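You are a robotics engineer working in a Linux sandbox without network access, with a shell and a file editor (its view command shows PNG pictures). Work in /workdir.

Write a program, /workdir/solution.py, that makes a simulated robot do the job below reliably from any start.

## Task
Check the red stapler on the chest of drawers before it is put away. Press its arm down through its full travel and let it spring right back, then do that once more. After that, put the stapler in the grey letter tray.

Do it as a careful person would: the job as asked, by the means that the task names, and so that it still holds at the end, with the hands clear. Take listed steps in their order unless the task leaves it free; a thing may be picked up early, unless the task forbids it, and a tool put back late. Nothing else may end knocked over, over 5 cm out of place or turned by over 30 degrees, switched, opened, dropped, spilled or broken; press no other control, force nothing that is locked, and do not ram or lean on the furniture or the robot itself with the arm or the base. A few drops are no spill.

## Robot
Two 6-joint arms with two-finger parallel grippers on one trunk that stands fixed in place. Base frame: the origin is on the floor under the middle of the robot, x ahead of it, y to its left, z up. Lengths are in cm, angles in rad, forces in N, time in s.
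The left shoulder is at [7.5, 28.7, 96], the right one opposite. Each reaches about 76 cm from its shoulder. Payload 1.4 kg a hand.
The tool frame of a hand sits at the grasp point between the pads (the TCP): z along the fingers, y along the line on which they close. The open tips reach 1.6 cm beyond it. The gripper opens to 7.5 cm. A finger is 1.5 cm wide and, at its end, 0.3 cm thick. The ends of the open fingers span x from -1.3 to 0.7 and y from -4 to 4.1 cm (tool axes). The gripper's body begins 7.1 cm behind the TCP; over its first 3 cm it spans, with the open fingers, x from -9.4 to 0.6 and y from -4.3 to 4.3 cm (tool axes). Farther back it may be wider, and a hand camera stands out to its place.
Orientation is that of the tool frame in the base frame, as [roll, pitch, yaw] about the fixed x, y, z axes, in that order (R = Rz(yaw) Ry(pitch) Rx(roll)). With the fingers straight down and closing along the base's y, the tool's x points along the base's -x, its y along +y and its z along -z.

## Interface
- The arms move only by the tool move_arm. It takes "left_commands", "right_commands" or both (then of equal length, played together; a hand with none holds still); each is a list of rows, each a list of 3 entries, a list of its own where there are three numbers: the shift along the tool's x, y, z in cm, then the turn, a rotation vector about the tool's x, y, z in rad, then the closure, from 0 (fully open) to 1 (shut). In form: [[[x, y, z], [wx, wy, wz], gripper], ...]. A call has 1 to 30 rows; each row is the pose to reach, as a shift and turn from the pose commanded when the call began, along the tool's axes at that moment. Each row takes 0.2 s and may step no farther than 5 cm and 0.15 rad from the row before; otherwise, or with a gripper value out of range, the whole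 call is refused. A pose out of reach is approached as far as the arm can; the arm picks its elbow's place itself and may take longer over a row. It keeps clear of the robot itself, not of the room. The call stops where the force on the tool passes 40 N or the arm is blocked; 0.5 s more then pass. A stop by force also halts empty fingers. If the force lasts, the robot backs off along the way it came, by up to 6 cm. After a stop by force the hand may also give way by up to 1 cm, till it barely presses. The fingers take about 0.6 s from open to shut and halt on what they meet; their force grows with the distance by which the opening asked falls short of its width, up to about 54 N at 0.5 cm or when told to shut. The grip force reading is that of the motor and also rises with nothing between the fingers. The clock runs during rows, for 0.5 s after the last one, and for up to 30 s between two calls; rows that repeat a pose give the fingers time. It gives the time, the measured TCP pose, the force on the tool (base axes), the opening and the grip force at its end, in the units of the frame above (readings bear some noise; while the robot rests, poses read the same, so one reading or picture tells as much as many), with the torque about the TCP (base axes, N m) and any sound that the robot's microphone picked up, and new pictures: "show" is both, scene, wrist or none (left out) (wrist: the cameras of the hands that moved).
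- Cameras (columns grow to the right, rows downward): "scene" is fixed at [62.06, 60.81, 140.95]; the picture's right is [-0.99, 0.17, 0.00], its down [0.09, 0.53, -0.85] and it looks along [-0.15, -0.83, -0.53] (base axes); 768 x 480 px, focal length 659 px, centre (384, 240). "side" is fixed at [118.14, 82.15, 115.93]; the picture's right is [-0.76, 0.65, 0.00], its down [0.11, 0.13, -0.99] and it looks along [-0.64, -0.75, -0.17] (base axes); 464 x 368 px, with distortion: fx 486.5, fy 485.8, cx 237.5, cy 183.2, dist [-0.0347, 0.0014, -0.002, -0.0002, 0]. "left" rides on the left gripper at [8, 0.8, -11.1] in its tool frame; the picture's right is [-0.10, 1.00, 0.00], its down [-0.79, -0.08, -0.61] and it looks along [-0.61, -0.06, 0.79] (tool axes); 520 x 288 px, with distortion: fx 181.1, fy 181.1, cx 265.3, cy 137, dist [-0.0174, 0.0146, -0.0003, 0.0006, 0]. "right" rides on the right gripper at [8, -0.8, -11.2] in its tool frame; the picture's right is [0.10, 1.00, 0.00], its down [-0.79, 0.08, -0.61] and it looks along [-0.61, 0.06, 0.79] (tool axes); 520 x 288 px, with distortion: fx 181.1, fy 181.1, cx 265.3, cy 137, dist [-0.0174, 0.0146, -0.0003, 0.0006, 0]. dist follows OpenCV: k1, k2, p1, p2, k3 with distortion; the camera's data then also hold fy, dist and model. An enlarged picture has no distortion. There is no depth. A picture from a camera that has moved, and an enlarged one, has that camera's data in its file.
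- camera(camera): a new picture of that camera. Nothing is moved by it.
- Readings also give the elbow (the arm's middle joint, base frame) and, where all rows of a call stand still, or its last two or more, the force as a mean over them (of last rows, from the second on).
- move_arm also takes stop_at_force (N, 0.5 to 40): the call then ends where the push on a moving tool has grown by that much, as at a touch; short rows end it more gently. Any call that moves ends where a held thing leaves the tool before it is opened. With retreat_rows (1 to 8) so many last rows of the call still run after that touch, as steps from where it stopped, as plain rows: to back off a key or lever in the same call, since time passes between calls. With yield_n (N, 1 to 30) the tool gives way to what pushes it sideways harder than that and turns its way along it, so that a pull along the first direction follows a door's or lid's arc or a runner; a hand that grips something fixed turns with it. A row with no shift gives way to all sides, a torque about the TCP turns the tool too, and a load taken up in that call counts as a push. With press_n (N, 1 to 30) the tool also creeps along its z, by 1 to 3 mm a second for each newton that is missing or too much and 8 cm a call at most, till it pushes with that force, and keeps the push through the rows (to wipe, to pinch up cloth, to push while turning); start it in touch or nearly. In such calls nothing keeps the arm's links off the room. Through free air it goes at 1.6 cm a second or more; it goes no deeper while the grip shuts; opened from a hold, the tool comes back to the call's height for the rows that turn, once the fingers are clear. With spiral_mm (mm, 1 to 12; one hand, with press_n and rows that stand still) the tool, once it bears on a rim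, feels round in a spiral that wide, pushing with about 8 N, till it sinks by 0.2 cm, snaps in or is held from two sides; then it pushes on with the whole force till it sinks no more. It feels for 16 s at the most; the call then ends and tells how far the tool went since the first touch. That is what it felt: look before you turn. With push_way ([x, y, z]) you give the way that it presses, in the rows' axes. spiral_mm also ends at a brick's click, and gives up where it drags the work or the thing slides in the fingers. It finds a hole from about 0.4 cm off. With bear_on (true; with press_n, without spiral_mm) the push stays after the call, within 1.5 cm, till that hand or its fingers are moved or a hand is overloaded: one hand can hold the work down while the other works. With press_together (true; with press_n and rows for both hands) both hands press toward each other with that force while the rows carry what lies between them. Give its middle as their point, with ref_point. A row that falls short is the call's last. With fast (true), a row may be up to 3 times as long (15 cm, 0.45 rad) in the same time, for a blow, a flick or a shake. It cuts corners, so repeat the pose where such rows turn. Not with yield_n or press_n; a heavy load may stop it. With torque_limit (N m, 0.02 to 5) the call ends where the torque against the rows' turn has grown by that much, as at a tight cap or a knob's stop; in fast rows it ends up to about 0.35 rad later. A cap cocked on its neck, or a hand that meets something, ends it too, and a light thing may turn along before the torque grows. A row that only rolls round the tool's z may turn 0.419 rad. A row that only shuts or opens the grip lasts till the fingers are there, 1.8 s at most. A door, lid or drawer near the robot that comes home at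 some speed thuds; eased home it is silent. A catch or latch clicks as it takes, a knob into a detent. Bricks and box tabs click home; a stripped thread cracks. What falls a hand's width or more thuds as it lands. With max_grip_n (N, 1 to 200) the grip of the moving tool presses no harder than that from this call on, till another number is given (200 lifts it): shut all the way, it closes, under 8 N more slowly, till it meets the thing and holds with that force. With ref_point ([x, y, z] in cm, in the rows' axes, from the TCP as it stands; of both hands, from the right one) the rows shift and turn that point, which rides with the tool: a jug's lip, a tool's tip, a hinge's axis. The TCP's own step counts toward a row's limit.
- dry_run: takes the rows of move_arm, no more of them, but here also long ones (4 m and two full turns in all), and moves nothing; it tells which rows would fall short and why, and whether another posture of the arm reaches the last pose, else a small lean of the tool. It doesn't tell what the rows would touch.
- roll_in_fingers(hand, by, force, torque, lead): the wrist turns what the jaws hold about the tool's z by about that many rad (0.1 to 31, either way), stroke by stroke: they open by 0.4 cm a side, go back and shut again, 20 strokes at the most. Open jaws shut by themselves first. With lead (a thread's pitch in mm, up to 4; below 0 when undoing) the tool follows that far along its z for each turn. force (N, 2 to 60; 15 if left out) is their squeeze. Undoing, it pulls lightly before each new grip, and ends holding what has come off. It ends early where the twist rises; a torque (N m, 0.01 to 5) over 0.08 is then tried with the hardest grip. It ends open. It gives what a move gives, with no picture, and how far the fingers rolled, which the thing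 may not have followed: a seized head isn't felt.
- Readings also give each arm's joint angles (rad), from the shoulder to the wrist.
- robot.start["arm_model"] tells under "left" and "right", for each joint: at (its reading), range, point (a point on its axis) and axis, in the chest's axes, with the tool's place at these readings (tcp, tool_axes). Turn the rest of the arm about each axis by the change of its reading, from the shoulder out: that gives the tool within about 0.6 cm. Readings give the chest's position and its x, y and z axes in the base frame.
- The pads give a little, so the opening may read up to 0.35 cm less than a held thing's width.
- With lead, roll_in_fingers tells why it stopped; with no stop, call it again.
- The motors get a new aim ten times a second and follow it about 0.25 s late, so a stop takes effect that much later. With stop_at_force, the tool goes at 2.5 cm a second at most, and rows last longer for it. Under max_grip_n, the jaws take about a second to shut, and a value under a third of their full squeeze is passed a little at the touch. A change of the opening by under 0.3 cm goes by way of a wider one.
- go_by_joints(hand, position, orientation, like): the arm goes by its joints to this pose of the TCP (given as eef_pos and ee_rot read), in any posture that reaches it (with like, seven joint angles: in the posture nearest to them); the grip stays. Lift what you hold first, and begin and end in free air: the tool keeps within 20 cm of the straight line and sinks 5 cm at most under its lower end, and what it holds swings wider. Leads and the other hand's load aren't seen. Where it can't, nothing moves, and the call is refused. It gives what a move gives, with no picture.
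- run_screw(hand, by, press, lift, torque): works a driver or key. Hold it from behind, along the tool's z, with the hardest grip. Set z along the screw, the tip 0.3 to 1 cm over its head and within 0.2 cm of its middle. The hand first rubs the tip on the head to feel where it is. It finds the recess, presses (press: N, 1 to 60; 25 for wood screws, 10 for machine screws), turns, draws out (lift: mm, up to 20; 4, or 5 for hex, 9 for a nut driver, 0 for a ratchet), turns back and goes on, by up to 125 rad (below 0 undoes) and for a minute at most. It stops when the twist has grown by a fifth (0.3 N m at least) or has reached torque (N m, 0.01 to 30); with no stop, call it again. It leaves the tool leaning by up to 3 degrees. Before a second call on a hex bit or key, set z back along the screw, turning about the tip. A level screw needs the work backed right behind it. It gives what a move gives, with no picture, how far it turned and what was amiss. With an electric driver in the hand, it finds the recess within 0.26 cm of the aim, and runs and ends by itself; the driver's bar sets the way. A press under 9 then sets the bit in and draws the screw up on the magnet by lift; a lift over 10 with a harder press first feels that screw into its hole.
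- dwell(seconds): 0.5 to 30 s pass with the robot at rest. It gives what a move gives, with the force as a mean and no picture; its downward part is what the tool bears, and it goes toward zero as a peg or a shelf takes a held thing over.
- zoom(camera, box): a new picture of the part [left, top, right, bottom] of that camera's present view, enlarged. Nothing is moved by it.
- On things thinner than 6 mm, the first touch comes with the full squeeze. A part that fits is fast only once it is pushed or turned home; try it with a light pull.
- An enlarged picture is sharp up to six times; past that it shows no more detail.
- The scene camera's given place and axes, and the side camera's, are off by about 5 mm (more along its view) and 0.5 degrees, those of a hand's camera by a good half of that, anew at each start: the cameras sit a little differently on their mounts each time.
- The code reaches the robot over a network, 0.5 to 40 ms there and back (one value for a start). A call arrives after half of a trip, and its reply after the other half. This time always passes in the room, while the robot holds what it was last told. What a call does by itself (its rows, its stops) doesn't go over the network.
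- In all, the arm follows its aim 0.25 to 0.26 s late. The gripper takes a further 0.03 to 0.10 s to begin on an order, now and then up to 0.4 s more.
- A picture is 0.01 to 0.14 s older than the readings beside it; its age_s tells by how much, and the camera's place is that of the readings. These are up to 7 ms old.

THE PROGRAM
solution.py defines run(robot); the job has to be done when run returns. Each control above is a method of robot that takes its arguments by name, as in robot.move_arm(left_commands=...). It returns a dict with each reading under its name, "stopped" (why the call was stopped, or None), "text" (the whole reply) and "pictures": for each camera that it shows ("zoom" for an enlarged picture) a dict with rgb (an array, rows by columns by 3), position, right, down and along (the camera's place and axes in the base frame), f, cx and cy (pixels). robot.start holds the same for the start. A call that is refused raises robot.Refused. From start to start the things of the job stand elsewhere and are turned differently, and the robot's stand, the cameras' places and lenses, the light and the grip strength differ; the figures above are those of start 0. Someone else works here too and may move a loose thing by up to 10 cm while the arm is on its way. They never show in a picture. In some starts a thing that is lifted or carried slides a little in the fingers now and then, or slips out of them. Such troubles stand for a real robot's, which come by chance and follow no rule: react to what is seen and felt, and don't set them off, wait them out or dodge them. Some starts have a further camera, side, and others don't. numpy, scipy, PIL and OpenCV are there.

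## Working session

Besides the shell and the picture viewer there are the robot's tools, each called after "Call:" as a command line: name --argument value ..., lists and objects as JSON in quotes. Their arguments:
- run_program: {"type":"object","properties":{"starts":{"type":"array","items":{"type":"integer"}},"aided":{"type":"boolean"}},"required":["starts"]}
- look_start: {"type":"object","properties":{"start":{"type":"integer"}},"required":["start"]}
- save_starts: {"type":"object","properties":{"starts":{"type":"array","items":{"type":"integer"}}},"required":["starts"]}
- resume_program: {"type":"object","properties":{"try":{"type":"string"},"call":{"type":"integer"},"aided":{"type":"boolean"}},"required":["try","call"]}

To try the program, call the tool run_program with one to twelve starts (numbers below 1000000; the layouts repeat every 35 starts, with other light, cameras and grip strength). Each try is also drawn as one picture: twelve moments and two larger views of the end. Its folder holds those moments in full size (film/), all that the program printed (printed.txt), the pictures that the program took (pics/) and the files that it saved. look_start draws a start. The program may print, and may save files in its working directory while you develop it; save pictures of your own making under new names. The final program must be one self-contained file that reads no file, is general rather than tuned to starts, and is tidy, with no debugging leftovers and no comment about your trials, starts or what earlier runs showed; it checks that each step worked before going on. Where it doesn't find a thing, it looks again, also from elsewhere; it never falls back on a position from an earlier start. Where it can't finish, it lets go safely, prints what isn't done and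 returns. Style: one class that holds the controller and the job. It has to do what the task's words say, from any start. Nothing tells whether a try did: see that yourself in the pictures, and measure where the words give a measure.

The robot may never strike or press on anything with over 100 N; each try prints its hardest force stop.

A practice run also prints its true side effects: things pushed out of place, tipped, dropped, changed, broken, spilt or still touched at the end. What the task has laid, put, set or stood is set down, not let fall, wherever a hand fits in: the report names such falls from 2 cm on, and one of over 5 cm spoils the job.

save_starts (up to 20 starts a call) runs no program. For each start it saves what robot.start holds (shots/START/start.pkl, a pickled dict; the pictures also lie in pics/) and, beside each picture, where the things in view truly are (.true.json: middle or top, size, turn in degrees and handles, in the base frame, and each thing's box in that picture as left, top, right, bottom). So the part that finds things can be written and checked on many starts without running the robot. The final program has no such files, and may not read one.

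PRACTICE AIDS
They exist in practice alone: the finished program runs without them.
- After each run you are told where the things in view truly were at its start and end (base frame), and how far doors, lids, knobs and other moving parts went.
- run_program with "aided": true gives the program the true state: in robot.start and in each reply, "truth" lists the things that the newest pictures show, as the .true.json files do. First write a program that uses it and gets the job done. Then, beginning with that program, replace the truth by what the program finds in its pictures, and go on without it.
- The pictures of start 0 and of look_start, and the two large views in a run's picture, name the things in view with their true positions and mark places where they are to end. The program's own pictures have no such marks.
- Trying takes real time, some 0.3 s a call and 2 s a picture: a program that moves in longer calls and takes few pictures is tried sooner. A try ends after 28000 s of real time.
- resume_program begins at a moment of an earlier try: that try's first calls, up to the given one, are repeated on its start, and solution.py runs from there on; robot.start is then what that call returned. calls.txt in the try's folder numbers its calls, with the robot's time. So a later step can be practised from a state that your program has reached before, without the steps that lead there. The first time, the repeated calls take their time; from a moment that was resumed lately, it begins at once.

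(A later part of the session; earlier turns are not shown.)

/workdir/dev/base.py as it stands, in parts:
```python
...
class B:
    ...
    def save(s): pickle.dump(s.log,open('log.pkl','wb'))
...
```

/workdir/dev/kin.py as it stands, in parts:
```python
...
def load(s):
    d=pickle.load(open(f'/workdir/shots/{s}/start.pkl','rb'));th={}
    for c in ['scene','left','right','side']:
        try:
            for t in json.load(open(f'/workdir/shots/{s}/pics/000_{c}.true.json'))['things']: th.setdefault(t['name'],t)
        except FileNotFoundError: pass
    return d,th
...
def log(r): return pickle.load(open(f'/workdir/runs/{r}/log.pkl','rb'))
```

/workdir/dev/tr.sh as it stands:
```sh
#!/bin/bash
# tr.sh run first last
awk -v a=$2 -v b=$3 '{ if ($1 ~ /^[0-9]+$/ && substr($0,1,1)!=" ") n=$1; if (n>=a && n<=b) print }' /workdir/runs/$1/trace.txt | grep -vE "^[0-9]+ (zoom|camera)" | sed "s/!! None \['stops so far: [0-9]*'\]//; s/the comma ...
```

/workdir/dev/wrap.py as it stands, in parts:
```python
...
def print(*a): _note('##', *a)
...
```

Call:
run_program --starts '[2012,2013,2014,2015,2016,2017,2018,2019,2020,2021,2022,2023]' --aided true

```text
start 2012: the program ran to its end; ended at 116 s after 107 calls; force stops 0; side effects: none; picture: runs/044_start2012/film.png
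truly, at the start (base frame, cm): stapler arm middle [63.6, 8.7, 84.1], turned to -0.0 degrees (shut 0.0, open 9.0); stapler middle [63.5, 8.8, 81.6], turned -50.0 degrees; tray top [50.7, -6.6, 80.4], turned -136.0 degrees; letter tray middle [50.7, -6.6, 83.2], turned -136.0 degrees
truly, at the end (base frame, cm): stapler arm middle [53.3, -8.2, 84.5], turned to -0.0 degrees (shut 0.0, open 9.0); stapler middle [53.1, -8.2, 82.0], turned -31.0 degrees; tray top [50.7, -6.6, 80.4], turned -136.0 degrees; letter tray middle [50.7, -6.6, 83.2], turned -136.0 degrees
truly, parts that move: stapler arm turns from 0 (shut) to 9 (open) degrees: -0 at the start, -0 to 9 on the way, -0 at the end; top chest drawer slides from 0 (shut) to 343 (open) mm: 0 at the start, 0 to 0 on the way, 0 at the end; dial turns from 0 (shut) to 355 (open) degrees: 0 at the start, 0 to 0 on the way, 0 at the end; second chest drawer slides from 0 (shut) to 343 (open) mm: 0 at the start, 0 to 0 on the way, 0 at the end
## Done P P r0.81 h3.3/49

start 2013: the program ran to its end; ended at 107 s after 107 calls; force stops 0; side effects: none; picture: runs/044_start2013/film.png
truly, at the start (base frame, cm): stapler arm middle [63.7, 7.8, 84.1], turned to -0.0 degrees (shut 0.0, open 9.0); stapler middle [63.6, 7.8, 81.6], turned -42.0 degrees; tray top [55.6, -15.5, 80.4], turned 46.0 degrees; letter tray middle [55.6, -15.5, 83.2], turned 46.0 degrees; cream paper creaser middle [67.2, 13.0, 80.3], turned 138.0 degrees
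truly, at the end (base frame, cm): stapler arm middle [50.2, -12.0, 84.5], turned to -0.0 degrees (shut 0.0, open 9.0); stapler middle [50.1, -11.9, 82.0], turned -45.0 degrees; tray top [55.9, -15.7, 80.4], turned 46.0 degrees; letter tray middle [55.9, -15.7, 83.2], turned 46.0 degrees; cream paper creaser middle [67.2, 13.0, 80.3], turned 138.0 degrees
truly, parts that move: stapler arm turns from 0 (shut) to 9 (open) degrees: -0 at the start, -0 to 9 on the way, -0 at the end; top chest drawer slides from 0 (shut) to 343 (open) mm: 0 at the start, 0 to 0 on the way, 0 at the end; dial turns from 0 (shut) to 355 (open) degrees: 0 at the start, 0 to 0 on the way, 0 at the end; second chest drawer slides from 0 (shut) to 343 (open) mm: 0 at the start, 0 to 0 on the way, 0 at the end
## Done P P r0.75 h3.4/39

start 2014: the program ran to its end; ended at 105 s after 106 calls; force stops 0; side effects: none; picture: runs/044_start2014/film.png
truly, at the start (base frame, cm): stapler arm middle [61.6, 4.7, 84.1], turned to -0.0 degrees (shut 0.0, open 9.0); stapler middle [61.5, 4.8, 81.6], turned -37.0 degrees; tray top [49.2, -12.3, 80.4], turned 43.0 degrees; letter tray middle [49.2, -12.3, 83.2], turned 43.0 degrees; cream paper creaser middle [62.7, 15.6, 80.3], turned 138.0 degrees
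truly, at the end (base frame, cm): stapler arm middle [49.7, -15.3, 84.5], turned to -0.0 degrees (shut 0.0, open 9.0); stapler middle [49.6, -15.2, 82.0], turned -45.0 degrees; tray top [49.3, -12.4, 80.4], turned 44.0 degrees; letter tray middle [49.3, -12.4, 83.2], turned 44.0 degrees; cream paper creaser middle [62.7, 15.6, 80.3], turned 138.0 degrees; index card middle [67.1, 27.5, 80.1], turned -133.0 degrees
truly, parts that move: stapler arm turns from 0 (shut) to 9 (open) degrees: -0 at the start, -0 to 9 on the way, -0 at the end; dial turns from 0 (shut) to 355 (open) degrees: 0 at the start, 0 to 0 on the way, 0 at the end; top chest drawer slides from 0 (shut) to 343 (open) mm: 0 at the start, 0 to 0 on the way, 0 at the end; second chest drawer slides from 0 (shut) to 343 (open) mm: 0 at the start, 0 to 0 on the way, 0 at the end
## Done P P r0.88 h3.5/49

start 2015: the program ran to its end; ended at 143 s after 135 calls; force stops 0; side effects: none; picture: runs/044_start2015/film.png
truly, at the start (base frame, cm): stapler arm middle [65.1, 16.7, 84.1], turned to -0.0 degrees (shut 0.0, open 9.0); stapler middle [65.0, 16.8, 81.6], turned -31.0 degrees; tray top [55.7, -7.5, 80.4], turned 132.0 degrees; letter tray middle [55.7, -7.5, 83.2], turned 132.0 degrees
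truly, at the end (base frame, cm): stapler arm middle [59.7, -5.8, 84.5], turned to -0.0 degrees (shut 0.0, open 9.0); stapler middle [59.6, -5.8, 82.0], turned 1.0 degrees; tray top [55.9, -7.6, 80.4], turned 132.0 degrees; letter tray middle [55.9, -7.6, 83.2], turned 132.0 degrees
truly, parts that move: stapler arm turns from 0 (shut) to 9 (open) degrees: -0 at the start, -0 to 9 on the way, -0 at the end; top chest drawer slides from 0 (shut) to 343 (open) mm: 0 at the start, 0 to 0 on the way, 0 at the end; dial turns from 0 (shut) to 355 (open) degrees: 0 at the start, 0 to 0 on the way, 0 at the end; second chest drawer slides from 0 (shut) to 343 (open) mm: 0 at the start, 0 to 0 on the way, 0 at the end
## Done look_closely@26 P P r0.87 h4.4/55

start 2016: the program ran to its end; ended at 170 s after 121 calls; force stops 0; side effects: none; picture: runs/044_start2016/film.png
truly, at the start (base frame, cm): stapler arm middle [62.1, 10.4, 84.1], turned to -0.0 degrees (shut 0.0, open 9.0); stapler middle [62.2, 10.3, 81.6], turned 119.0 degrees; tray top [50.0, -9.4, 80.4], turned -135.0 degrees; letter tray middle [50.0, -9.4, 83.2], turned -135.0 degrees; cream paper creaser middle [65.4, 18.3, 80.3], turned 138.0 degrees
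truly, at the end (base frame, cm): stapler arm middle [65.3, 2.4, 84.1], turned to -0.0 degrees (shut 0.0, open 9.0); stapler middle [65.4, 2.3, 81.6], turned 120.0 degrees; tray top [50.0, -9.4, 80.4], turned -135.0 degrees; letter tray middle [50.0, -9.4, 83.2], turned -135.0 degrees; cream paper creaser middle [65.4, 18.3, 80.3], turned 138.0 degrees
truly, parts that move: stapler arm turns from 0 (shut) to 9 (open) degrees: -0 at the start, -0 to -0 on the way, -0 at the end; top chest drawer slides from 0 (shut) to 343 (open) mm: 0 at the start, 0 to 0 on the way, 0 at the end; dial turns from 0 (shut) to 355 (open) degrees: 0 at the start, 0 to 0 on the way, 0 at the end; second chest drawer slides from 0 (shut) to 343 (open) mm: 0 at the start, 0 to 0 on the way, 0 at the end
## Stopped, because the hand could not be lined up with the stapler. Not done: 2 of the two presses, and setting the stapler down in the letter tray. look_closely@21 look_closely@42 look_closely@63 look_closely@84 look_closely@105

start 2017: the program ran to its end; ended at 123 s after 112 calls; force stops 0; side effects: none; picture: runs/044_start2017/film.png
truly, at the start (base frame, cm): stapler arm middle [69.1, 1.8, 84.1], turned to -0.0 degrees (shut 0.0, open 9.0); stapler middle [69.2, 1.8, 81.6], turned 158.0 degrees; tray top [57.8, -15.4, 80.4], turned -135.0 degrees; letter tray middle [57.8, -15.4, 83.2], turned -135.0 degrees
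truly, at the end (base frame, cm): stapler arm middle [51.9, -12.8, 84.5], turned to -0.0 degrees (shut 0.0, open 9.0); stapler middle [52.0, -12.9, 82.0], turned 135.0 degrees; tray top [57.9, -15.5, 80.4], turned -135.0 degrees; letter tray middle [57.9, -15.5, 83.2], turned -135.0 degrees
truly, parts that move: stapler arm turns from 0 (shut) to 9 (open) degrees: -0 at the start, -0 to 9 on the way, -0 at the end; top chest drawer slides from 0 (shut) to 343 (open) mm: 0 at the start, 0 to 0 on the way, 0 at the end; dial turns from 0 (shut) to 355 (open) degrees: 0 at the start, 0 to 0 on the way, 0 at the end; second chest drawer slides from 0 (shut) to 343 (open) mm: 0 at the start, 0 to 0 on the way, 0 at the end
## Done P P r0.89 h4.0/52

start 2018: the program ran to its end; ended at 114 s after 107 calls; force stops 0; side effects: none; picture: runs/044_start2018/film.png
truly, at the start (base frame, cm): stapler arm middle [62.2, 5.4, 84.1], turned to -0.0 degrees (shut 0.0, open 9.0); stapler middle [62.2, 5.2, 81.6], turned 116.0 degrees; tray top [50.8, -15.2, 80.4], turned 55.0 degrees; letter tray middle [50.8, -15.2, 83.2], turned 55.0 degrees
truly, at the end (base frame, cm): stapler arm middle [51.8, -15.4, 84.5], turned to -0.0 degrees (shut 0.0, open 9.0); stapler middle [51.9, -15.5, 82.0], turned 127.0 degrees; tray top [50.9, -15.2, 80.4], turned 55.0 degrees; letter tray middle [50.9, -15.2, 83.2], turned 55.0 degrees
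truly, parts that move: stapler arm turns from 0 (shut) to 9 (open) degrees: -0 at the start, -0 to 9 on the way, -0 at the end; top chest drawer slides from 0 (shut) to 343 (open) mm: 0 at the start, 0 to 0 on the way, 0 at the end; dial turns from 0 (shut) to 355 (open) degrees: 0 at the start, 0 to 0 on the way, 0 at the end; second chest drawer slides from 0 (shut) to 343 (open) mm: 0 at the start, 0 to 0 on the way, 0 at the end
## Done P P r0.79 h3.0/52

start 2019: the program ran to its end; ended at 136 s after 134 calls; force stops 0; side effects: none; picture: runs/044_start2019/film.png
truly, at the start (base frame, cm): stapler arm middle [65.0, 7.2, 84.1], turned to -0.0 degrees (shut 0.0, open 9.0); stapler middle [65.1, 7.1, 81.6], turned 142.0 degrees; tray top [55.6, -14.8, 80.4], turned -126.0 degrees; letter tray middle [55.6, -14.8, 83.2], turned -126.0 degrees
truly, at the end (base frame, cm): stapler arm middle [50.8, -10.3, 84.5], turned to -0.0 degrees (shut 0.0, open 9.0); stapler middle [50.9, -10.3, 82.0], turned 147.0 degrees; tray top [55.6, -14.9, 80.4], turned -126.0 degrees; letter tray middle [55.6, -14.9, 83.2], turned -126.0 degrees; cream paper creaser middle [70.9, 9.6, 80.3], turned 138.0 degrees
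truly, parts that move: stapler arm turns from 0 (shut) to 9 (open) degrees: -0 at the start, -0 to 9 on the way, -0 at the end; top chest drawer slides from 0 (shut) to 343 (open) mm: 0 at the start, 0 to 0 on the way, 0 at the end; dial turns from 0 (shut) to 355 (open) degrees: 0 at the start, 0 to 0 on the way, 0 at the end; second chest drawer slides from 0 (shut) to 343 (open) mm: 0 at the start, 0 to 0 on the way, 0 at the end
## Done P P look_closely@61 r0.86 h3.6/37

start 2020: the program ran to its end; ended at 282 s after 251 calls; force stops 0; side effects: tray was pushed out of place; picture: runs/044_start2020/film.png
truly, at the start (base frame, cm): stapler arm middle [57.6, 13.7, 84.1], turned to -0.0 degrees (shut 0.0, open 9.0); stapler middle [57.6, 13.9, 81.6], turned -62.0 degrees; tray top [49.6, -11.3, 80.4], turned -154.0 degrees; letter tray middle [49.6, -11.3, 83.2], turned -154.0 degrees; cream paper creaser middle [66.0, 19.6, 80.3], turned 138.0 degrees
truly, at the end (base frame, cm): stapler arm middle [44.0, -20.1, 84.5], turned to -0.0 degrees (shut 0.0, open 9.0); stapler middle [44.0, -20.0, 82.0], turned -76.0 degrees; tray top [45.5, -15.4, 80.4], turned -145.0 degrees; letter tray middle [45.5, -15.4, 83.2], turned -145.0 degrees; cream paper creaser middle [66.0, 19.6, 80.3], turned 138.0 degrees
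truly, parts that move: stapler arm turns from 0 (shut) to 9 (open) degrees: -0 at the start, -0 to 9 on the way, -0 at the end; top chest drawer slides from 0 (shut) to 343 (open) mm: 0 at the start, 0 to 0 on the way, 0 at the end; dial turns from 0 (shut) to 355 (open) degrees: 0 at the start, 0 to 0 on the way, 0 at the end; second chest drawer slides from 0 (shut) to 343 (open) mm: 0 at the start, 0 to 0 on the way, 0 at the end
## Done look_closely@27 P P sink_to@89 grip@89 sink_to@121 grip@121 r0.85 h3.3/40 tray_stayed@172 r0.92 h3.6/45

start 2021: the program ran to its end; ended at 120 s after 112 calls; force stops 0; side effects: none; picture: runs/044_start2021/film.png
truly, at the start (base frame, cm): stapler arm middle [62.2, 8.2, 84.1], turned to -0.0 degrees (shut 0.0, open 9.0); stapler middle [62.1, 8.3, 81.6], turned -62.0 degrees; tray top [58.0, -20.2, 80.4], turned 31.0 degrees; letter tray middle [58.0, -20.2, 83.2], turned 31.0 degrees
truly, at the end (base frame, cm): stapler arm middle [52.6, -16.1, 84.5], turned to -0.0 degrees (shut 0.0, open 9.0); stapler middle [52.5, -16.0, 82.0], turned -61.0 degrees; tray top [58.0, -20.3, 80.4], turned 31.0 degrees; letter tray middle [58.0, -20.3, 83.2], turned 31.0 degrees
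truly, parts that move: stapler arm turns from 0 (shut) to 9 (open) degrees: -0 at the start, -0 to 9 on the way, -0 at the end; top chest drawer slides from 0 (shut) to 343 (open) mm: 0 at the start, 0 to 0 on the way, 0 at the end; dial turns from 0 (shut) to 355 (open) degrees: 0 at the start, 0 to 0 on the way, 0 at the end; second chest drawer slides from 0 (shut) to 343 (open) mm: 0 at the start, 0 to 0 on the way, 0 at the end
## Done P P r0.91 h3.7/48

start 2022: the program ran to its end; ended at 255 s after 261 calls; force stops 0; side effects: none; picture: runs/044_start2022/film.png
truly, at the start (base frame, cm): stapler arm middle [59.3, 12.4, 84.1], turned to -0.0 degrees (shut 0.0, open 9.0); stapler middle [59.2, 12.5, 81.6], turned -48.0 degrees; tray top [54.4, -12.0, 80.4], turned -135.0 degrees; letter tray middle [54.4, -12.0, 83.2], turned -135.0 degrees
truly, at the end (base frame, cm): stapler arm middle [51.4, -5.2, 84.5], turned to -0.0 degrees (shut 0.0, open 9.0); stapler middle [51.3, -5.1, 82.0], turned -46.0 degrees; tray top [54.6, -12.2, 80.4], turned -135.0 degrees; letter tray middle [54.6, -12.2, 83.2], turned -135.0 degrees
truly, parts that move: stapler arm turns from 0 (shut) to 9 (open) degrees: -0 at the start, -0 to 9 on the way, -0 at the end; top chest drawer slides from 0 (shut) to 343 (open) mm: 0 at the start, 0 to 0 on the way, 0 at the end; dial turns from 0 (shut) to 355 (open) degrees: 0 at the start, 0 to 0 on the way, 0 at the end; second chest drawer slides from 0 (shut) to 343 (open) mm: 0 at the start, 0 to 0 on the way, 0 at the end
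## Done P P r0.92 h3.4/30 still_held@81 r0.90 still_held@133 r0.94 h3.5/30 still_held@185 r0.96 STOP@77 STOP@129

start 2023: the program ran to its end; ended at 115 s after 111 calls; force stops 0; side effects: none; picture: runs/044_start2023/film.png
truly, at the start (base frame, cm): stapler arm middle [55.2, 10.8, 84.1], turned to -0.0 degrees (shut 0.0, open 9.0); stapler middle [55.1, 10.7, 81.6], turned 37.0 degrees; tray top [54.9, -16.4, 80.4], turned -46.0 degrees; letter tray middle [54.9, -16.4, 83.2], turned -46.0 degrees; cream paper creaser middle [67.6, 13.4, 80.3], turned 138.0 degrees
truly, at the end (base frame, cm): stapler arm middle [51.3, -16.4, 84.5], turned to -0.0 degrees (shut 0.0, open 9.0); stapler middle [51.2, -16.3, 82.0], turned -47.0 degrees; tray top [55.0, -16.5, 80.4], turned -46.0 degrees; letter tray middle [55.0, -16.5, 83.2], turned -46.0 degrees; cream paper creaser middle [67.6, 13.4, 80.3], turned 138.0 degrees
truly, parts that move: stapler arm turns from 0 (shut) to 9 (open) degrees: -0 at the start, -0 to 9 on the way, -0 at the end; top chest drawer slides from 0 (shut) to 343 (open) mm: 0 at the start, 0 to 0 on the way, 0 at the end; dial turns from 0 (shut) to 355 (open) degrees: 0 at the start, 0 to 0 on the way, 0 at the end; second chest drawer slides from 0 (shut) to 343 (open) mm: 0 at the start, 0 to 0 on the way, 0 at the end
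## Done P P r0.74 h3.5/42
```

```bash
cd /workdir/dev; ./tr.sh 044_start2016 15 45 190; echo ------; ./tr.sh 044_start2020 66 200 170 | grep -vE "travel<|far|tray [0-9]|stapler_stayed"
```

```text
15 17.2 travel<approach [54.18 14.48 98.48] e [ 0.37 -0.11 -0.52] E0.0 Fz 2.1 w 7.5 T[62.2, 10.3, 81.6] y119.0 t0 z80.0 a-0.0
16 20.5 travel<approach [60.19  8.63 99.46] e [-0.15  0.    0.46] E0.0 Fz -2.3 w 7.5 T[62.2, 10.3, 81.6] y119.0 t0 z80.0 a-0.0
17 23.2 travel<approach [63.95  7.53 90.5 ] e [-0.28  0.02  0.31] E0.0 Fz -2.4 w 7.5 T[64.5, 4.6, 81.6] y120.0 t0 z80.0 a-0.0
   hand None
   > look_closely False [-0.88 -0.51  1.18] [-1.2 -0.1  0.5]
22 28.0 travel<survey [60.12  8.71 98.12] e [ 0.27 -0.08 -0.88] E0.0 Fz 0.8 w 7.5 T[65.4, 2.3, 81.6] y120.0 t0 z80.0 a-0.0
23 31.9 travel<survey [ 31.35  15.5  102.11] e [ 0.27 -0.15 -0.06] E0.0 Fz 1.8 w 7.5 T[65.4, 2.3, 81.6] y120.0 t0 z80.0 a-0.0
   far [65.83  2.81 80.  ] [ -0.   0. -61.] b8 c5 e0.99 f0.96 v0.98
   far [65.83  2.88 80.  ] [  0.   0. -60.] b2 c2 e1.00 f0.99 v0.94
   far [65.    1.01 80.01] [ -0.  -0. -61.] b19 c11 e0.95 f0.98 v0.88
   far [65.03  1.11 80.01] [ -0.  -0. -60.] b10 c4 e1.00 f0.98 v0.85
29 38.8 travel<take_bearings [52.23  8.79 99.41] e [-0.3  -0.11  0.41] E0.0 Fz -1.0 w 7.5 T[65.4, 2.3, 81.6] y120.0 t0 z80.0 a-0.0
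30 41.5 travel<take_bearings [55.65  7.28 94.89] e [-0.15 -0.14  0.39] E0.0 Fz -2.9 w 7.5 T[65.4, 2.3, 81.6] y120.0 t0 z80.0 a-0.0
   > stapler_stayed True 
   hand [65.4   2.79 84.64] d[-0.43 -0.09  0.44] [-0.  -0.4  0.1] c4 e0.99 f0.95 v0.87
   > look_closely True [-1.4  -0.54  1.4 ] [-1.7 -0.7  1. ]
   > choose [4.6  0.   1.05 0.44] 
36 45.9 travel<approach [52.61  9.03 98.27] e [ 0.18 -0.17 -0.73] E0.0 Fz -0.4 w 7.5 T[65.4, 2.3, 81.6] y120.0 t0 z80.0 a-0.0
37 50.7 travel<approach [63.71  0.98 99.43] e [-0.3  -0.14  0.43] E0.0 Fz 1.2 w 7.5 T[65.4, 2.3, 81.6] y120.0 t0 z80.0 a-0.0
38 53.1 travel<approach [67.2  -0.31 91.79] e [-0.27 -0.12  0.38] E0.0 Fz -0.2 w 7.5 T[65.4, 2.3, 81.6] y120.0 t0 z80.0 a-0.0
   hand [67.68  2.72 83.87] d[ 1.86 -0.15 -0.33] [ 2.4 -1.  -1.6] c10 e1.00 f0.95 v0.10
   > look_closely False [-1.44 -0.5   1.7 ] [-1.5  0.1  0.2]
43 57.7 travel<survey [63.57  1.23 97.67] e [ 0.16 -0.12 -1.33] E0.0 Fz -0.4 w 7.5 T[65.4, 2.3, 81.6] y120.0 t0 z80.0 a-0.0
44 62.8 travel<survey [ 31.33  15.5  102.03] e [ 0.24 -0.15 -0.14] E0.0 Fz 1.6 w 7.5 T[65.4, 2.3, 81.6] y120.0 t0 z80.0 a-0.0
   far [65.82  2.81 80.  ] [ -0.   0. -61.] b7 c4 e1.00 f0.96 v0.97
------
   hand [57.69  5.95 84.2 ] d[ 0.   -0.01 -0.01] [-0.  -0.  -0.1] c14 e0.79 f0.86 v0.75
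   > look_closely True [ 0.4  -0.17  0.21] [ 0.4 -0.2  1.2]
68 73.0 stroke [55.02 11.1  85.47] e [-0.52  0.31  0.1 ] E4.8 Fz 5.0 w 0.0 T[58.2, 6.2, 81.6] y-66.0 t0 z80.0 a9.0 !! None ['heard: thud']
69 74.2 stroke [54.99 11.07 85.47] e [-0.6   0.41  0.36] E5.0 Fz 7.2 w 0.0 T[58.2, 6.2, 81.6] y-66.0 t0 z80.0 a9.0
70 76.5 stroke [55.53 10.71 90.66] e [-0.13  0.16 -0.16] E0.0 Fz -3.3 w 0.0 T[58.2, 6.2, 81.6] y-66.0 t0 z80.0 a-0.0
   > stroke True 
   hand [57.65  5.89 84.2 ] d[-0.03 -0.07 -0.01] [ 0.1 -0.1  0.1] c7 e0.92 f0.94 v0.79
   > look_closely True [ 0.37 -0.25  0.22] [ 0.5 -0.   1.3]
   > choose [ 4.5   2.72  0.68  3.66 -0.   -0.  ] 
   hand [57.69  6.22 84.25] d[0.01 0.26 0.05] [-0.1  0.3 -0.3] c4 e0.98 f0.96 v0.78
   > look_closely True [0.35 0.07 0.18] [ 0.6 -0.   0.8]
82 87.4 line_up<hover [55.63 10.01 88.86] e [-0.14 -0.02  0.4 ] E0.0 Fz 1.0 w 7.51 T[58.2, 6.2, 81.6] y-66.0 t0 z80.0 a-0.0
   hand [57.75  6.1  84.24] d[0.06 0.14 0.04] [ 0.1 -0.  -0. ] c4 e0.98 f0.96 v0.76
   > look_closely True [0.43 0.21 0.23] [0.5 0.1 0.8]
88 91.7 sink_to<grip [55.7   9.69 87.9 ] e [ 0.01 -0.2   2.29] E0.0 Fz 8.5 w 7.51 T[58.2, 6.2, 81.6] y-66.0 t0 z80.0 a-0.0
89 93.7 sink_to<grip [55.72  9.77 87.71] e [ 0.04 -0.12  4.89] E0.0 Fz 15.3 w 7.51 T[58.2, 6.2, 81.6] y-66.0 t0 z80.0 a-0.0
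   > sink_to False 
   > grip False 
90 95.0 set_opening<let_go [55.73  9.77 87.72] e [ 0.05 -0.13  4.89] E0.0 Fz 14.0 w 7.51 T[58.2, 6.2, 81.6] y-66.0 t0 z80.0 a-0.0
91 98.2 let_go [53.49 10.48 92.45] e [-0.06  0.02 -0.55] E0.0 Fz 1.0 w 7.51 T[58.2, 6.2, 81.6] y-66.0 t0 z80.0 a-0.0
   hand [58.25  5.68 83.7 ] d[ 0.54 -0.27 -0.5 ] [1.2 1.4 1.5] c13 e0.76 f0.89 v0.89
   > look_closely True [ 1.03  0.09 -0.24] [-1.6  0.3  2.5]
   > choose [ 4.5   2.72  0.68  3.66 -0.   -0.  ] 
   hand [57.2   5.59 84.54] d[-0.5  -0.37  0.34] [ 0.4  0.3 -0.3] c4 e0.99 f0.96 v0.78
   > look_closely True [0.44 0.05 0.04] [-0.9  1.6  2.1]
114 129.2 line_up<hover [55.77 10.07 89.27] e [-0.05  0.03  0.8 ] E0.0 Fz 2.8 w 7.51 T[58.2, 6.2, 81.6] y-66.0 t0 z80.0 a-0.0
   hand [57.64  5.87 84.24] d[-0.06 -0.08  0.03] [ 0.1 -0.1 -0.3] c5 e0.98 f0.96 v0.76
   > look_closely True [ 0.41 -0.03  0.09] [-0.8  1.7  1.8]
120 133.5 sink_to<grip [55.91 10.05 87.93] e [ 0.06 -0.07  2.31] E0.0 Fz 7.7 w 7.51 T[58.2, 6.2, 81.6] y-66.0 t0 z80.0 a-0.0
121 135.5 sink_to<grip [56.27  9.91 87.6 ] e [ 0.42 -0.21  4.78] E0.0 Fz 12.5 w 7.51 T[58.2, 6.2, 81.6] y-66.0 t0 z80.0 a-0.0
   > sink_to False 
   > grip False 
122 136.8 set_opening<let_go [56.27  9.89 87.59] e [ 0.42 -0.22  4.78] E0.0 Fz 12.6 w 7.51 T[58.2, 6.2, 81.6] y-66.0 t0 z80.0 a-0.0
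123 139.9 let_go [53.35 10.75 92.28] e [-0.03  0.   -0.72] E0.0 Fz 1.3 w 7.51 T[58.2, 6.2, 81.6] y-66.0 t0 z80.0 a-0.0
   hand [58.35  6.28 84.01] d[ 0.66  0.33 -0.2 ] [0.1 0.2 0.4] c13 e0.75 f0.87 v0.89
   > look_closely True [ 1.14  0.15 -0.21] [-1.9  0.9  2.2]
   > choose [ 4.5   2.72  0.68  3.66 -0.   -0.  ] 
   hand [57.12  5.51 84.34] d[-0.58 -0.44  0.13] [ 0.5  0.1 -0.5] c5 e0.98 f0.96 v0.78
   > look_closely True [ 0.52  0.   -0.01] [-1.2  2.3  1.7]
148 170.9 line_up<hover [55.57 10.19 88.94] e [-0.06  0.14  0.48] E0.0 Fz 0.8 w 7.51 T[58.2, 6.2, 81.6] y-66.0 t0 z80.0 a-0.0
   hand [57.62  5.84 84.31] d[-0.08 -0.1   0.11] [ 0.1 -0.1 -0.2] c4 e1.00 f0.96 v0.75
   > look_closely True [ 0.46 -0.09  0.11] [-1.1  2.4  1.5]
155 175.2 sink_to<grip [55.76 10.21 87.2 ] e [0.07 0.07 1.66] E0.0 Fz 6.4 w 7.51 T[58.2, 6.2, 81.6] y-66.0 t0 z80.0 a-0.0
156 177.2 sink_to<grip [55.75 10.13 83.35] e [ 0.06 -0.01  0.61] E0.0 Fz 0.6 w 7.51 T[58.2, 6.2, 81.6] y-66.0 t0 z80.0 a-0.0
   red_share 0.85
161 180.9 set_opening<grip [56.24 10.26 83.32] e [0.55 0.12 0.59] E0.0 Fz 0.6 w 3.4 T[57.3, 5.5, 81.6] y-84.0 t0 z80.0 a-0.0
   hand [55.72  4.98 83.52] d[-0.16 -0.74 -0.65] [ 0.8 -6.  -5.5] c10 e0.86 f0.92 v0.47
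   > grip True 
166 185.8 comes_free [55.58 10.46 84.99] e [-0.11  0.32 -0.34] E-2.3 Fz -4.0 w 3.4 T[56.6, 5.7, 83.1] y-84.0 t2 z81.3 a-0.0
   hand [55.08  5.34 84.91] d[ 0.03  0.15 -0.2 ] [-2.3 -4.2 -0.7] c8 e0.93 f0.95 v0.52
   > still_held True [0.7  3.34 4.53]
   > tray_stayed False [ 44.06 -16.11   3.76]
173 189.7 move_over<put_back [55.92 10.48 84.62] e [-0.33  0.22 -0.7 ] E-2.3 Fz -4.0 w 3.4 T[56.9, 5.6, 82.7] y-84.0 t1 z81.0 a-0.0
174 192.3 rest_on<put_back [55.85 10.49 83.42] e [-0.4   0.22  0.08] E0.0 Fz 2.0 w 3.4 T[56.9, 5.7, 81.6] y-84.0 t1 z80.0 a-0.0
175 193.4 rest_on<put_back [55.85 10.52 83.38] e [-0.4   0.25  0.04] E0.9 Fz 0.6 w 3.4 T[56.9, 5.7, 81.6] y-84.0 t1 z80.0 a-0.0
   > rest_on True 
176 195.8 set_opening<let_go [55.89 10.61 83.4 ] e [-0.36  0.34  0.06] E0.9 Fz 0.9 w 6.1 T[56.9, 5.7, 81.6] y-84.0 t0 z80.0 a-0.0
177 199.0 let_go [53.89 10.95 92.2 ] e [ 0.07  0.07 -0.8 ] E0.0 Fz 0.6 w 6.1 T[56.9, 5.7, 81.6] y-84.0 t0 z80.0 a-0.0
   hand [56.55  5.9  84.6 ] d[-0.83 -0.7   0.4 ] [-0.9 -0.6  0.7] c6 e0.96 f0.97 v0.92
   > look_closely True [-0.49 -1.1   0.25] [-1.   0.7  2. ]
   > choose [ 0.    3.14  0.79  3.3  -0.   -0.  ] 
   hand [57.48  6.36 84.08] d[ 0.09 -0.24 -0.13] [ 0.   0.2 -0.1] c2 e1.00 f0.96 v0.52
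   > look_closely True [-0.5  -1.22  0.17] [-0.3  2.   1.5]
200 228.9 line_up<hover [57.29  6.74 88.18] e [-0.09  0.13  0.08] E0.0 Fz 1.8 w 7.51 T[56.9, 5.7, 81.6] y-84.0 t0 z80.0 a-0.0
```

```bash
cd /workdir/dev; cat > pv.py <<'E'
import pickle,sys,numpy as np
from PIL import Image, ImageDraw
ims=[]
for a in sys.argv[1:]:
    run,calls=a.split(':'); L=pickle.load(open(f'/workdir/runs/{run}/log.pkl','rb'))
    for c in calls.split(','):
        c=int(c)
        while not L[c][2].get('pictures'): c-=1
        im=Image.fromarray(np.asarray(next(iter(L[c][2]['pictures'].values()))['rgb'],np.uint8)); im.thumbnail((520,288))
        ImageDraw.Draw(im).text((4,4),f'{run} {c}',fill='yellow'); ims.append(im)
n=min(len(ims),2 if len(ims)==4 else 3)
W=Image.new('RGB',(520*n,288*(-(-len(ims)//n))))
for i,im in enumerate(ims): W.paste(im,(520*(i%n),288*(i//n)))
W.save('pv.png')
E
python3 pv.py 044_start2016:22,34,42 044_start2020:85,117,164
```

```text
(no output)
```

View /workdir/dev/pv.png

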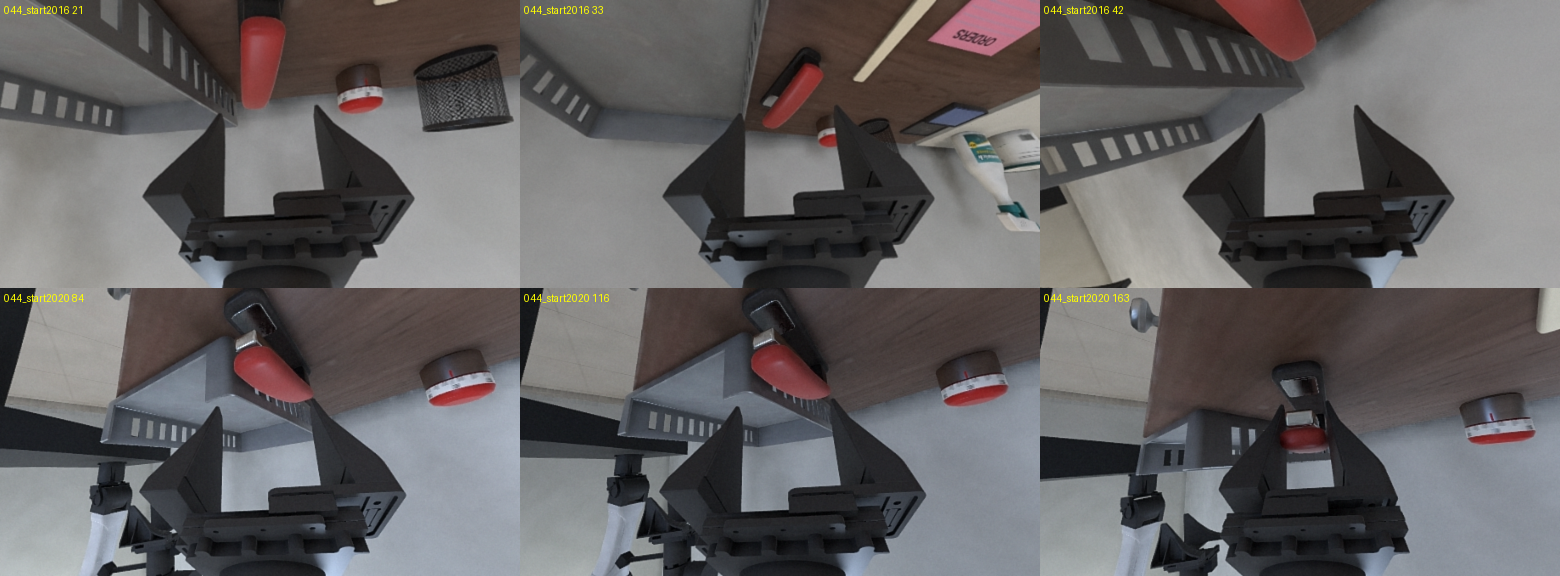

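```bash
cd /workdir/dev; python3 - <<'E'
import pickle,numpy as np
L=pickle.load(open('/workdir/runs/044_start2020/log.pkl','rb'))
last=None
for i,(n,kw,r) in enumerate(L):
    T=r.get('truth')
    if not T: continue
    T={t['name']:t for t in (T['things'] if isinstance(T,dict) else T)}
    t=T.get('letter tray')
    cur=(t and (t['centre'],t['yaw'],t['tilt']), None if kw.get('tray') is None else tuple(np.round(kw['tray']*[1,1,57.3],1).tolist()))
    if t and cur!=last: print(i,kw.get('who'),cur); last=cur
E
./tr.sh 044_start2022 60 200 170 | grep -E "choose|grip True|still_held|comes_free|carry|set_opening<grip"; cat tgap.py | head -50
```

```text
0 None (([49.6, -11.3, 83.2], -154.0, 0), None)
7 ['park_right_hand', 'take_bearings'] (([49.6, -11.3, 83.2], -154.0, 0), (50.2, -10.5, 206.0))
90 ['set_opening', 'let_go'] (([49.6, -11.4, 83.2], -154.0, 0), (50.2, -10.5, 206.0))
121 ['sink_to', 'grip'] (([49.7, -11.8, 83.2], -155.0, 0), (50.2, -10.5, 206.0))
156 ['sink_to', 'grip'] (([49.8, -12.2, 83.2], -155.0, 0), (50.2, -10.5, 206.0))
161 ['set_opening', 'grip'] (([45.3, -15.1, 83.2], -145.0, 0), (50.2, -10.5, 206.0))
173 ['move_over', 'put_back'] (([45.3, -15.1, 83.2], -145.0, 0), (44.1, -16.1, 215.2))
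240 ['rest_on', 'carry'] (([45.4, -15.2, 83.2], -145.0, 0), (44.1, -16.1, 215.2))
241 ['rest_on', 'carry'] (([45.5, -15.4, 83.2], -145.0, 0), (44.1, -16.1, 215.2))
66 62.9 set_opening<grip [58.95 13.93 83.37] e [0.09 0.03 0.72] E0.0 Fz 1.0 w 3.46 T[59.4, 12.6, 81.7] y-48.0 t2 z80.0 a0.3
   > grip True 
71 67.5 comes_free [58.77 14.   84.83] e [-0.1   0.1  -0.54] E-2.3 Fz -4.2 w 3.46 T[59.1, 12.6, 82.9] y-48.0 t3 z81.1 a-0.0
   > still_held True [0.53 3.38 1.5 ]
77 72.1 lift_clear<carry [59.6  13.86 93.34] e [ 1.93 -0.35 -0.98] E-2.3 Fz 2.1 w 0.0 T[58.5, 13.5, 81.6] y-47.0 t0 z80.0 a-0.0 !! stopped in row 9 (left hand): the held 
   > still_held False False
   > choose [ 1.5   3.14  0.52  3.42 -0.   -0.  ] 
118 112.0 set_opening<grip [58.27 14.74 83.4 ] e [ 0.14 -0.13  0.7 ] E0.0 Fz 2.4 w 3.43 T[58.6, 13.6, 81.6] y-46.0 t2 z80.0 a0.1
   > grip True 
123 116.5 comes_free [58.03 14.82 84.81] e [-0.1  -0.05 -0.58] E-2.3 Fz -3.8 w 3.43 T[58.3, 13.7, 82.9] y-46.0 t2 z81.1 a-0.0
   > still_held True [0.53 3.4  1.39]
129 121.1 lift_clear<carry [58.86 14.56 93.69] e [ 0.72 -0.31 -0.63] E-2.3 Fz 0.0 w 0.0 T[57.7, 14.3, 81.6] y-47.0 t0 z80.0 a-0.0 !! stopped in row 9 (left hand): the hel
   > still_held False False
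   > choose [ 1.5   3.14  0.52  3.42 -0.   -0.  ] 
170 161.2 set_opening<grip [57.48 15.62 83.47] e [ 0.16 -0.11  0.79] E0.0 Fz 1.3 w 3.46 T[57.8, 14.5, 81.6] y-48.0 t1 z80.0 a0.0
   > grip True 
175 165.8 comes_free [57.19 15.76 84.62] e [-0.13  0.03 -0.84] E-2.3 Fz -3.4 w 3.46 T[57.4, 14.6, 82.6] y-48.0 t3 z80.7 a-0.0
   > still_held True [0.53 3.48 1.38]
181 170.7 lift_clear<carry [57.83 15.66 94.64] e [ 0.51 -0.07  0.25] E-2.3 Fz -4.2 w 0.0 T[55.0, 18.3, 81.6] y-53.0 t0 z80.0 a-0.0
   > still_held False False
from kin import *
from sol import *
import time
np.set_printoptions(precision=2,suppress=True,linewidth=200)
def show(arm,st,tray,m=1.8):
    t=time.process_time();s,c=plan_grip(arm,st,tray,m);r=room_around(*grip_pose(st,s),7.5,tray)
    return f"c{c:.0f}(a{s[0]:.1f} k{np.degrees(np.arctan(np.tan(s[1]))):.0f} l{np.degrees(s[2]):.0f} h{s[3]:.1f} s{s[4]:.1f} t{np.degrees(s[5]):.0f} r{r[1]:.1f},{r[2]:.1f})"
for s in (24,0,10,28):
    d,th=load(s);arm=arm_dimensions(d,'left');t=th['letter tray'];tray=np.r_[t['centre'][:2],np.radians(t['yaw'])]
    c=seen_from(tray,np.array(th['stapler']['centre']));k=int(abs(c[1])-17.1>abs(c[0])-12.6);out=[]
    for gap in (0.5,1.5,2.5,3.7):
        c[k]=np.sign(c[k])*(TRAY_HALF[k]+1.9+gap)
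        st=stapler_at(np.r_[tray[:2]+turn(UP*tray[2])[:2,:2]@c,84.2],turn(UP*(tray[2]+(1-k)*np.pi/2)))
        out.append(f"{gap}:"+show(arm,st,tray))
    print(s,*out)
out=[];t0=time.process_time()
for s in range(35):
    d,th=load(s);arm=arm_dimensions(d,'left');t=th['letter tray'];tray=np.r_[t['centre'][:2],np.radians(t['yaw'])]
    o=show(arm,stapler_at(np.r_[th['stapler']['centre'][:2],84.2],turn(UP*np.radians(th['stapler']['yaw']))),tray)
    if int(o[1:o.index('(')])>2: print(s,o)
print((time.process_time()-t0)/35)
```

```bash
cd /workdir/dev; awk '{ if ($1 ~ /^[0-9]+$/ && substr($0,1,1)!=" ") n=$1; if (n<=40) print }' ../runs/044_start2020/trace.txt | grep -E "far|tray|locate_stapler" | cut -c1-110; cat kin.py | head -30; cat ttm.py
```

```text
1 camera scene locate_stapler<survey T[57.6, 13.9, 81.6] y-62.0 t0 z80.0 a-0.0
   far [58.12 15.09 80.  ] [ -0.   0. 118.] b23 c8 e0.92 f0.97 v0.97
2 zoom scene close_up<locate_stapler T[57.6, 13.9, 81.6] y-62.0 t0 z80.0 a-0.0
   far [58.14 14.9  80.  ] [ -0.   0. 118.] b15 c2 e1.00 f0.99 v0.94
3 camera side locate_stapler<survey T[57.6, 13.9, 81.6] y-62.0 t0 z80.0 a-0.0
   far [57.05 13.62 80.01] [  0.   0. 120.] b22 c13 e0.82 f0.98 v1.03
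4 zoom side close_up<locate_stapler T[57.6, 13.9, 81.6] y-62.0 t0 z80.0 a-0.0
   far [57.06 13.67 80.  ] [  0.   0. 119.] b11 c3 e1.00 f0.98 v1.00
5 camera scene locate_tray<survey T[57.6, 13.9, 81.6] y-62.0 t0 z80.0 a-0.0
6 camera side locate_tray<survey T[57.6, 13.9, 81.6] y-62.0 t0 z80.0 a-0.0
   tray 0.82 [ 50.25 -10.5    3.59]
   tray 0.75 [ 49.25 -11.75   3.6 ]
22 camera scene locate_tray<tray_stayed T[57.6, 13.9, 81.6] y-62.0 t0 z80.0 a-0.0
30 camera scene locate_stapler<survey T[58.2, 6.2, 81.6] y-66.0 t0 z80.0 a-0.0
   far [59.31  7.73 80.  ] [  0.  -0. 122.] b47 c15 e0.72 f0.79 v1.02
31 zoom scene close_up<locate_stapler T[58.2, 6.2, 81.6] y-66.0 t0 z80.0 a-0.0
   far [59.36  7.57 80.  ] [  0.  -0. 122.] b54 c23 e0.64 f0.81 v0.97
32 camera side locate_stapler<survey T[58.2, 6.2, 81.6] y-66.0 t0 z80.0 a-0.0
   far [57.69  5.94 80.01] [  0.   0. 115.] b18 c11 e0.82 f0.98 v1.05
33 zoom side close_up<locate_stapler T[58.2, 6.2, 81.6] y-66.0 t0 z80.0 a-0.0
   far [57.67  5.95 80.  ] [  0.   0. 115.] b14 c5 e1.00 f0.98 v1.01
34 camera scene locate_tray<survey T[58.2, 6.2, 81.6] y-66.0 t0 z80.0 a-0.0
import numpy as np, pickle, json
from scipy.spatial.transform import Rotation as Rot
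def rotm(axis,a):
    x,y,z=axis; K=np.array([[0,-z,y],[z,0,-x],[-y,x,0]])
    return np.eye(3)+np.sin(a)*K+(1-np.cos(a))*K@K
class Arm:
    def __init__(s,start,hand):
        m=start['arm_model'][hand]
        s.idx=[i for i in range(7) if np.linalg.norm(m['axis'][i])>.5]
        C=np.array(start['chest axes']).T; c=np.array(start['chest position'])
        s.q0=np.array(m['at'])[s.idx]; s.lim=np.array(m['range'])[s.idx]
        s.pt=np.array(m['point'])[s.idx]@C.T+c
        ax=np.array(m['axis'])[s.idx]@C.T; s.ax=ax/np.linalg.norm(ax,axis=1)[:,None]
        s.p0=C@np.array(m['tcp'])+c; s.R0=Rot.from_matrix(C@np.array(m['tool_axes']).T).as_matrix()
    def fk(s,q):
        R=np.eye(3);t=np.zeros(3);P=[];A=[]
        for i in range(6):
            P.append(R@s.pt[i]+t);A.append(R@s.ax[i])
            Ri=rotm(s.ax[i],q[i]-s.q0[i]); t=t+R@(s.pt[i]-Ri@s.pt[i]); R=R@Ri
        p=R@s.p0+t;P=np.array(P);A=np.array(A)
        J=np.vstack([np.cross(A,p-P).T,A.T])
        return p,R@s.R0,J,P
    def ik(s,p,R,q=None):
        q=np.array([.4,.9,2.2,.6,1.57,0.]) if q is None else q.copy()
        W=np.array([1,1,1,20,20,20])
        for it in range(60):
            pp,RR,J,_=s.fk(q)
            e=np.r_[p-pp,Rot.from_matrix(R@RR.T).as_rotvec()]*W
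            if np.linalg.norm(e)<.02: return q,True
            J=J*W[:,None]
import sys, pickle, numpy as np, glob
for run in sys.argv[1:]:
    for d in sorted(glob.glob(f'/workdir/runs/{run}*')):
        L = pickle.load(open(d + '/log.pkl', 'rb'))
        last = {}
        out = []
        for n, (name, kw, rep) in enumerate(L):
            T = rep.get('truth')
            if not T: continue
            T = {t['name']: t for t in (T['things'] if isinstance(T, dict) else T)}
            for k in T:
                if k in ('stapler', 'stapler arm', 'tray'): continue
                if 'centre' not in T[k]: continue
                c = np.array(T[k]['centre'])
                if k in last and np.linalg.norm(c - last[k]) > 0.05: out.append(f"{n}:{k}:{kw.get('who')}:{(c-last[k]).round(2)}")
                last[k] = c
        print(d.split('/')[-1], *out, sep='\n   ')
```

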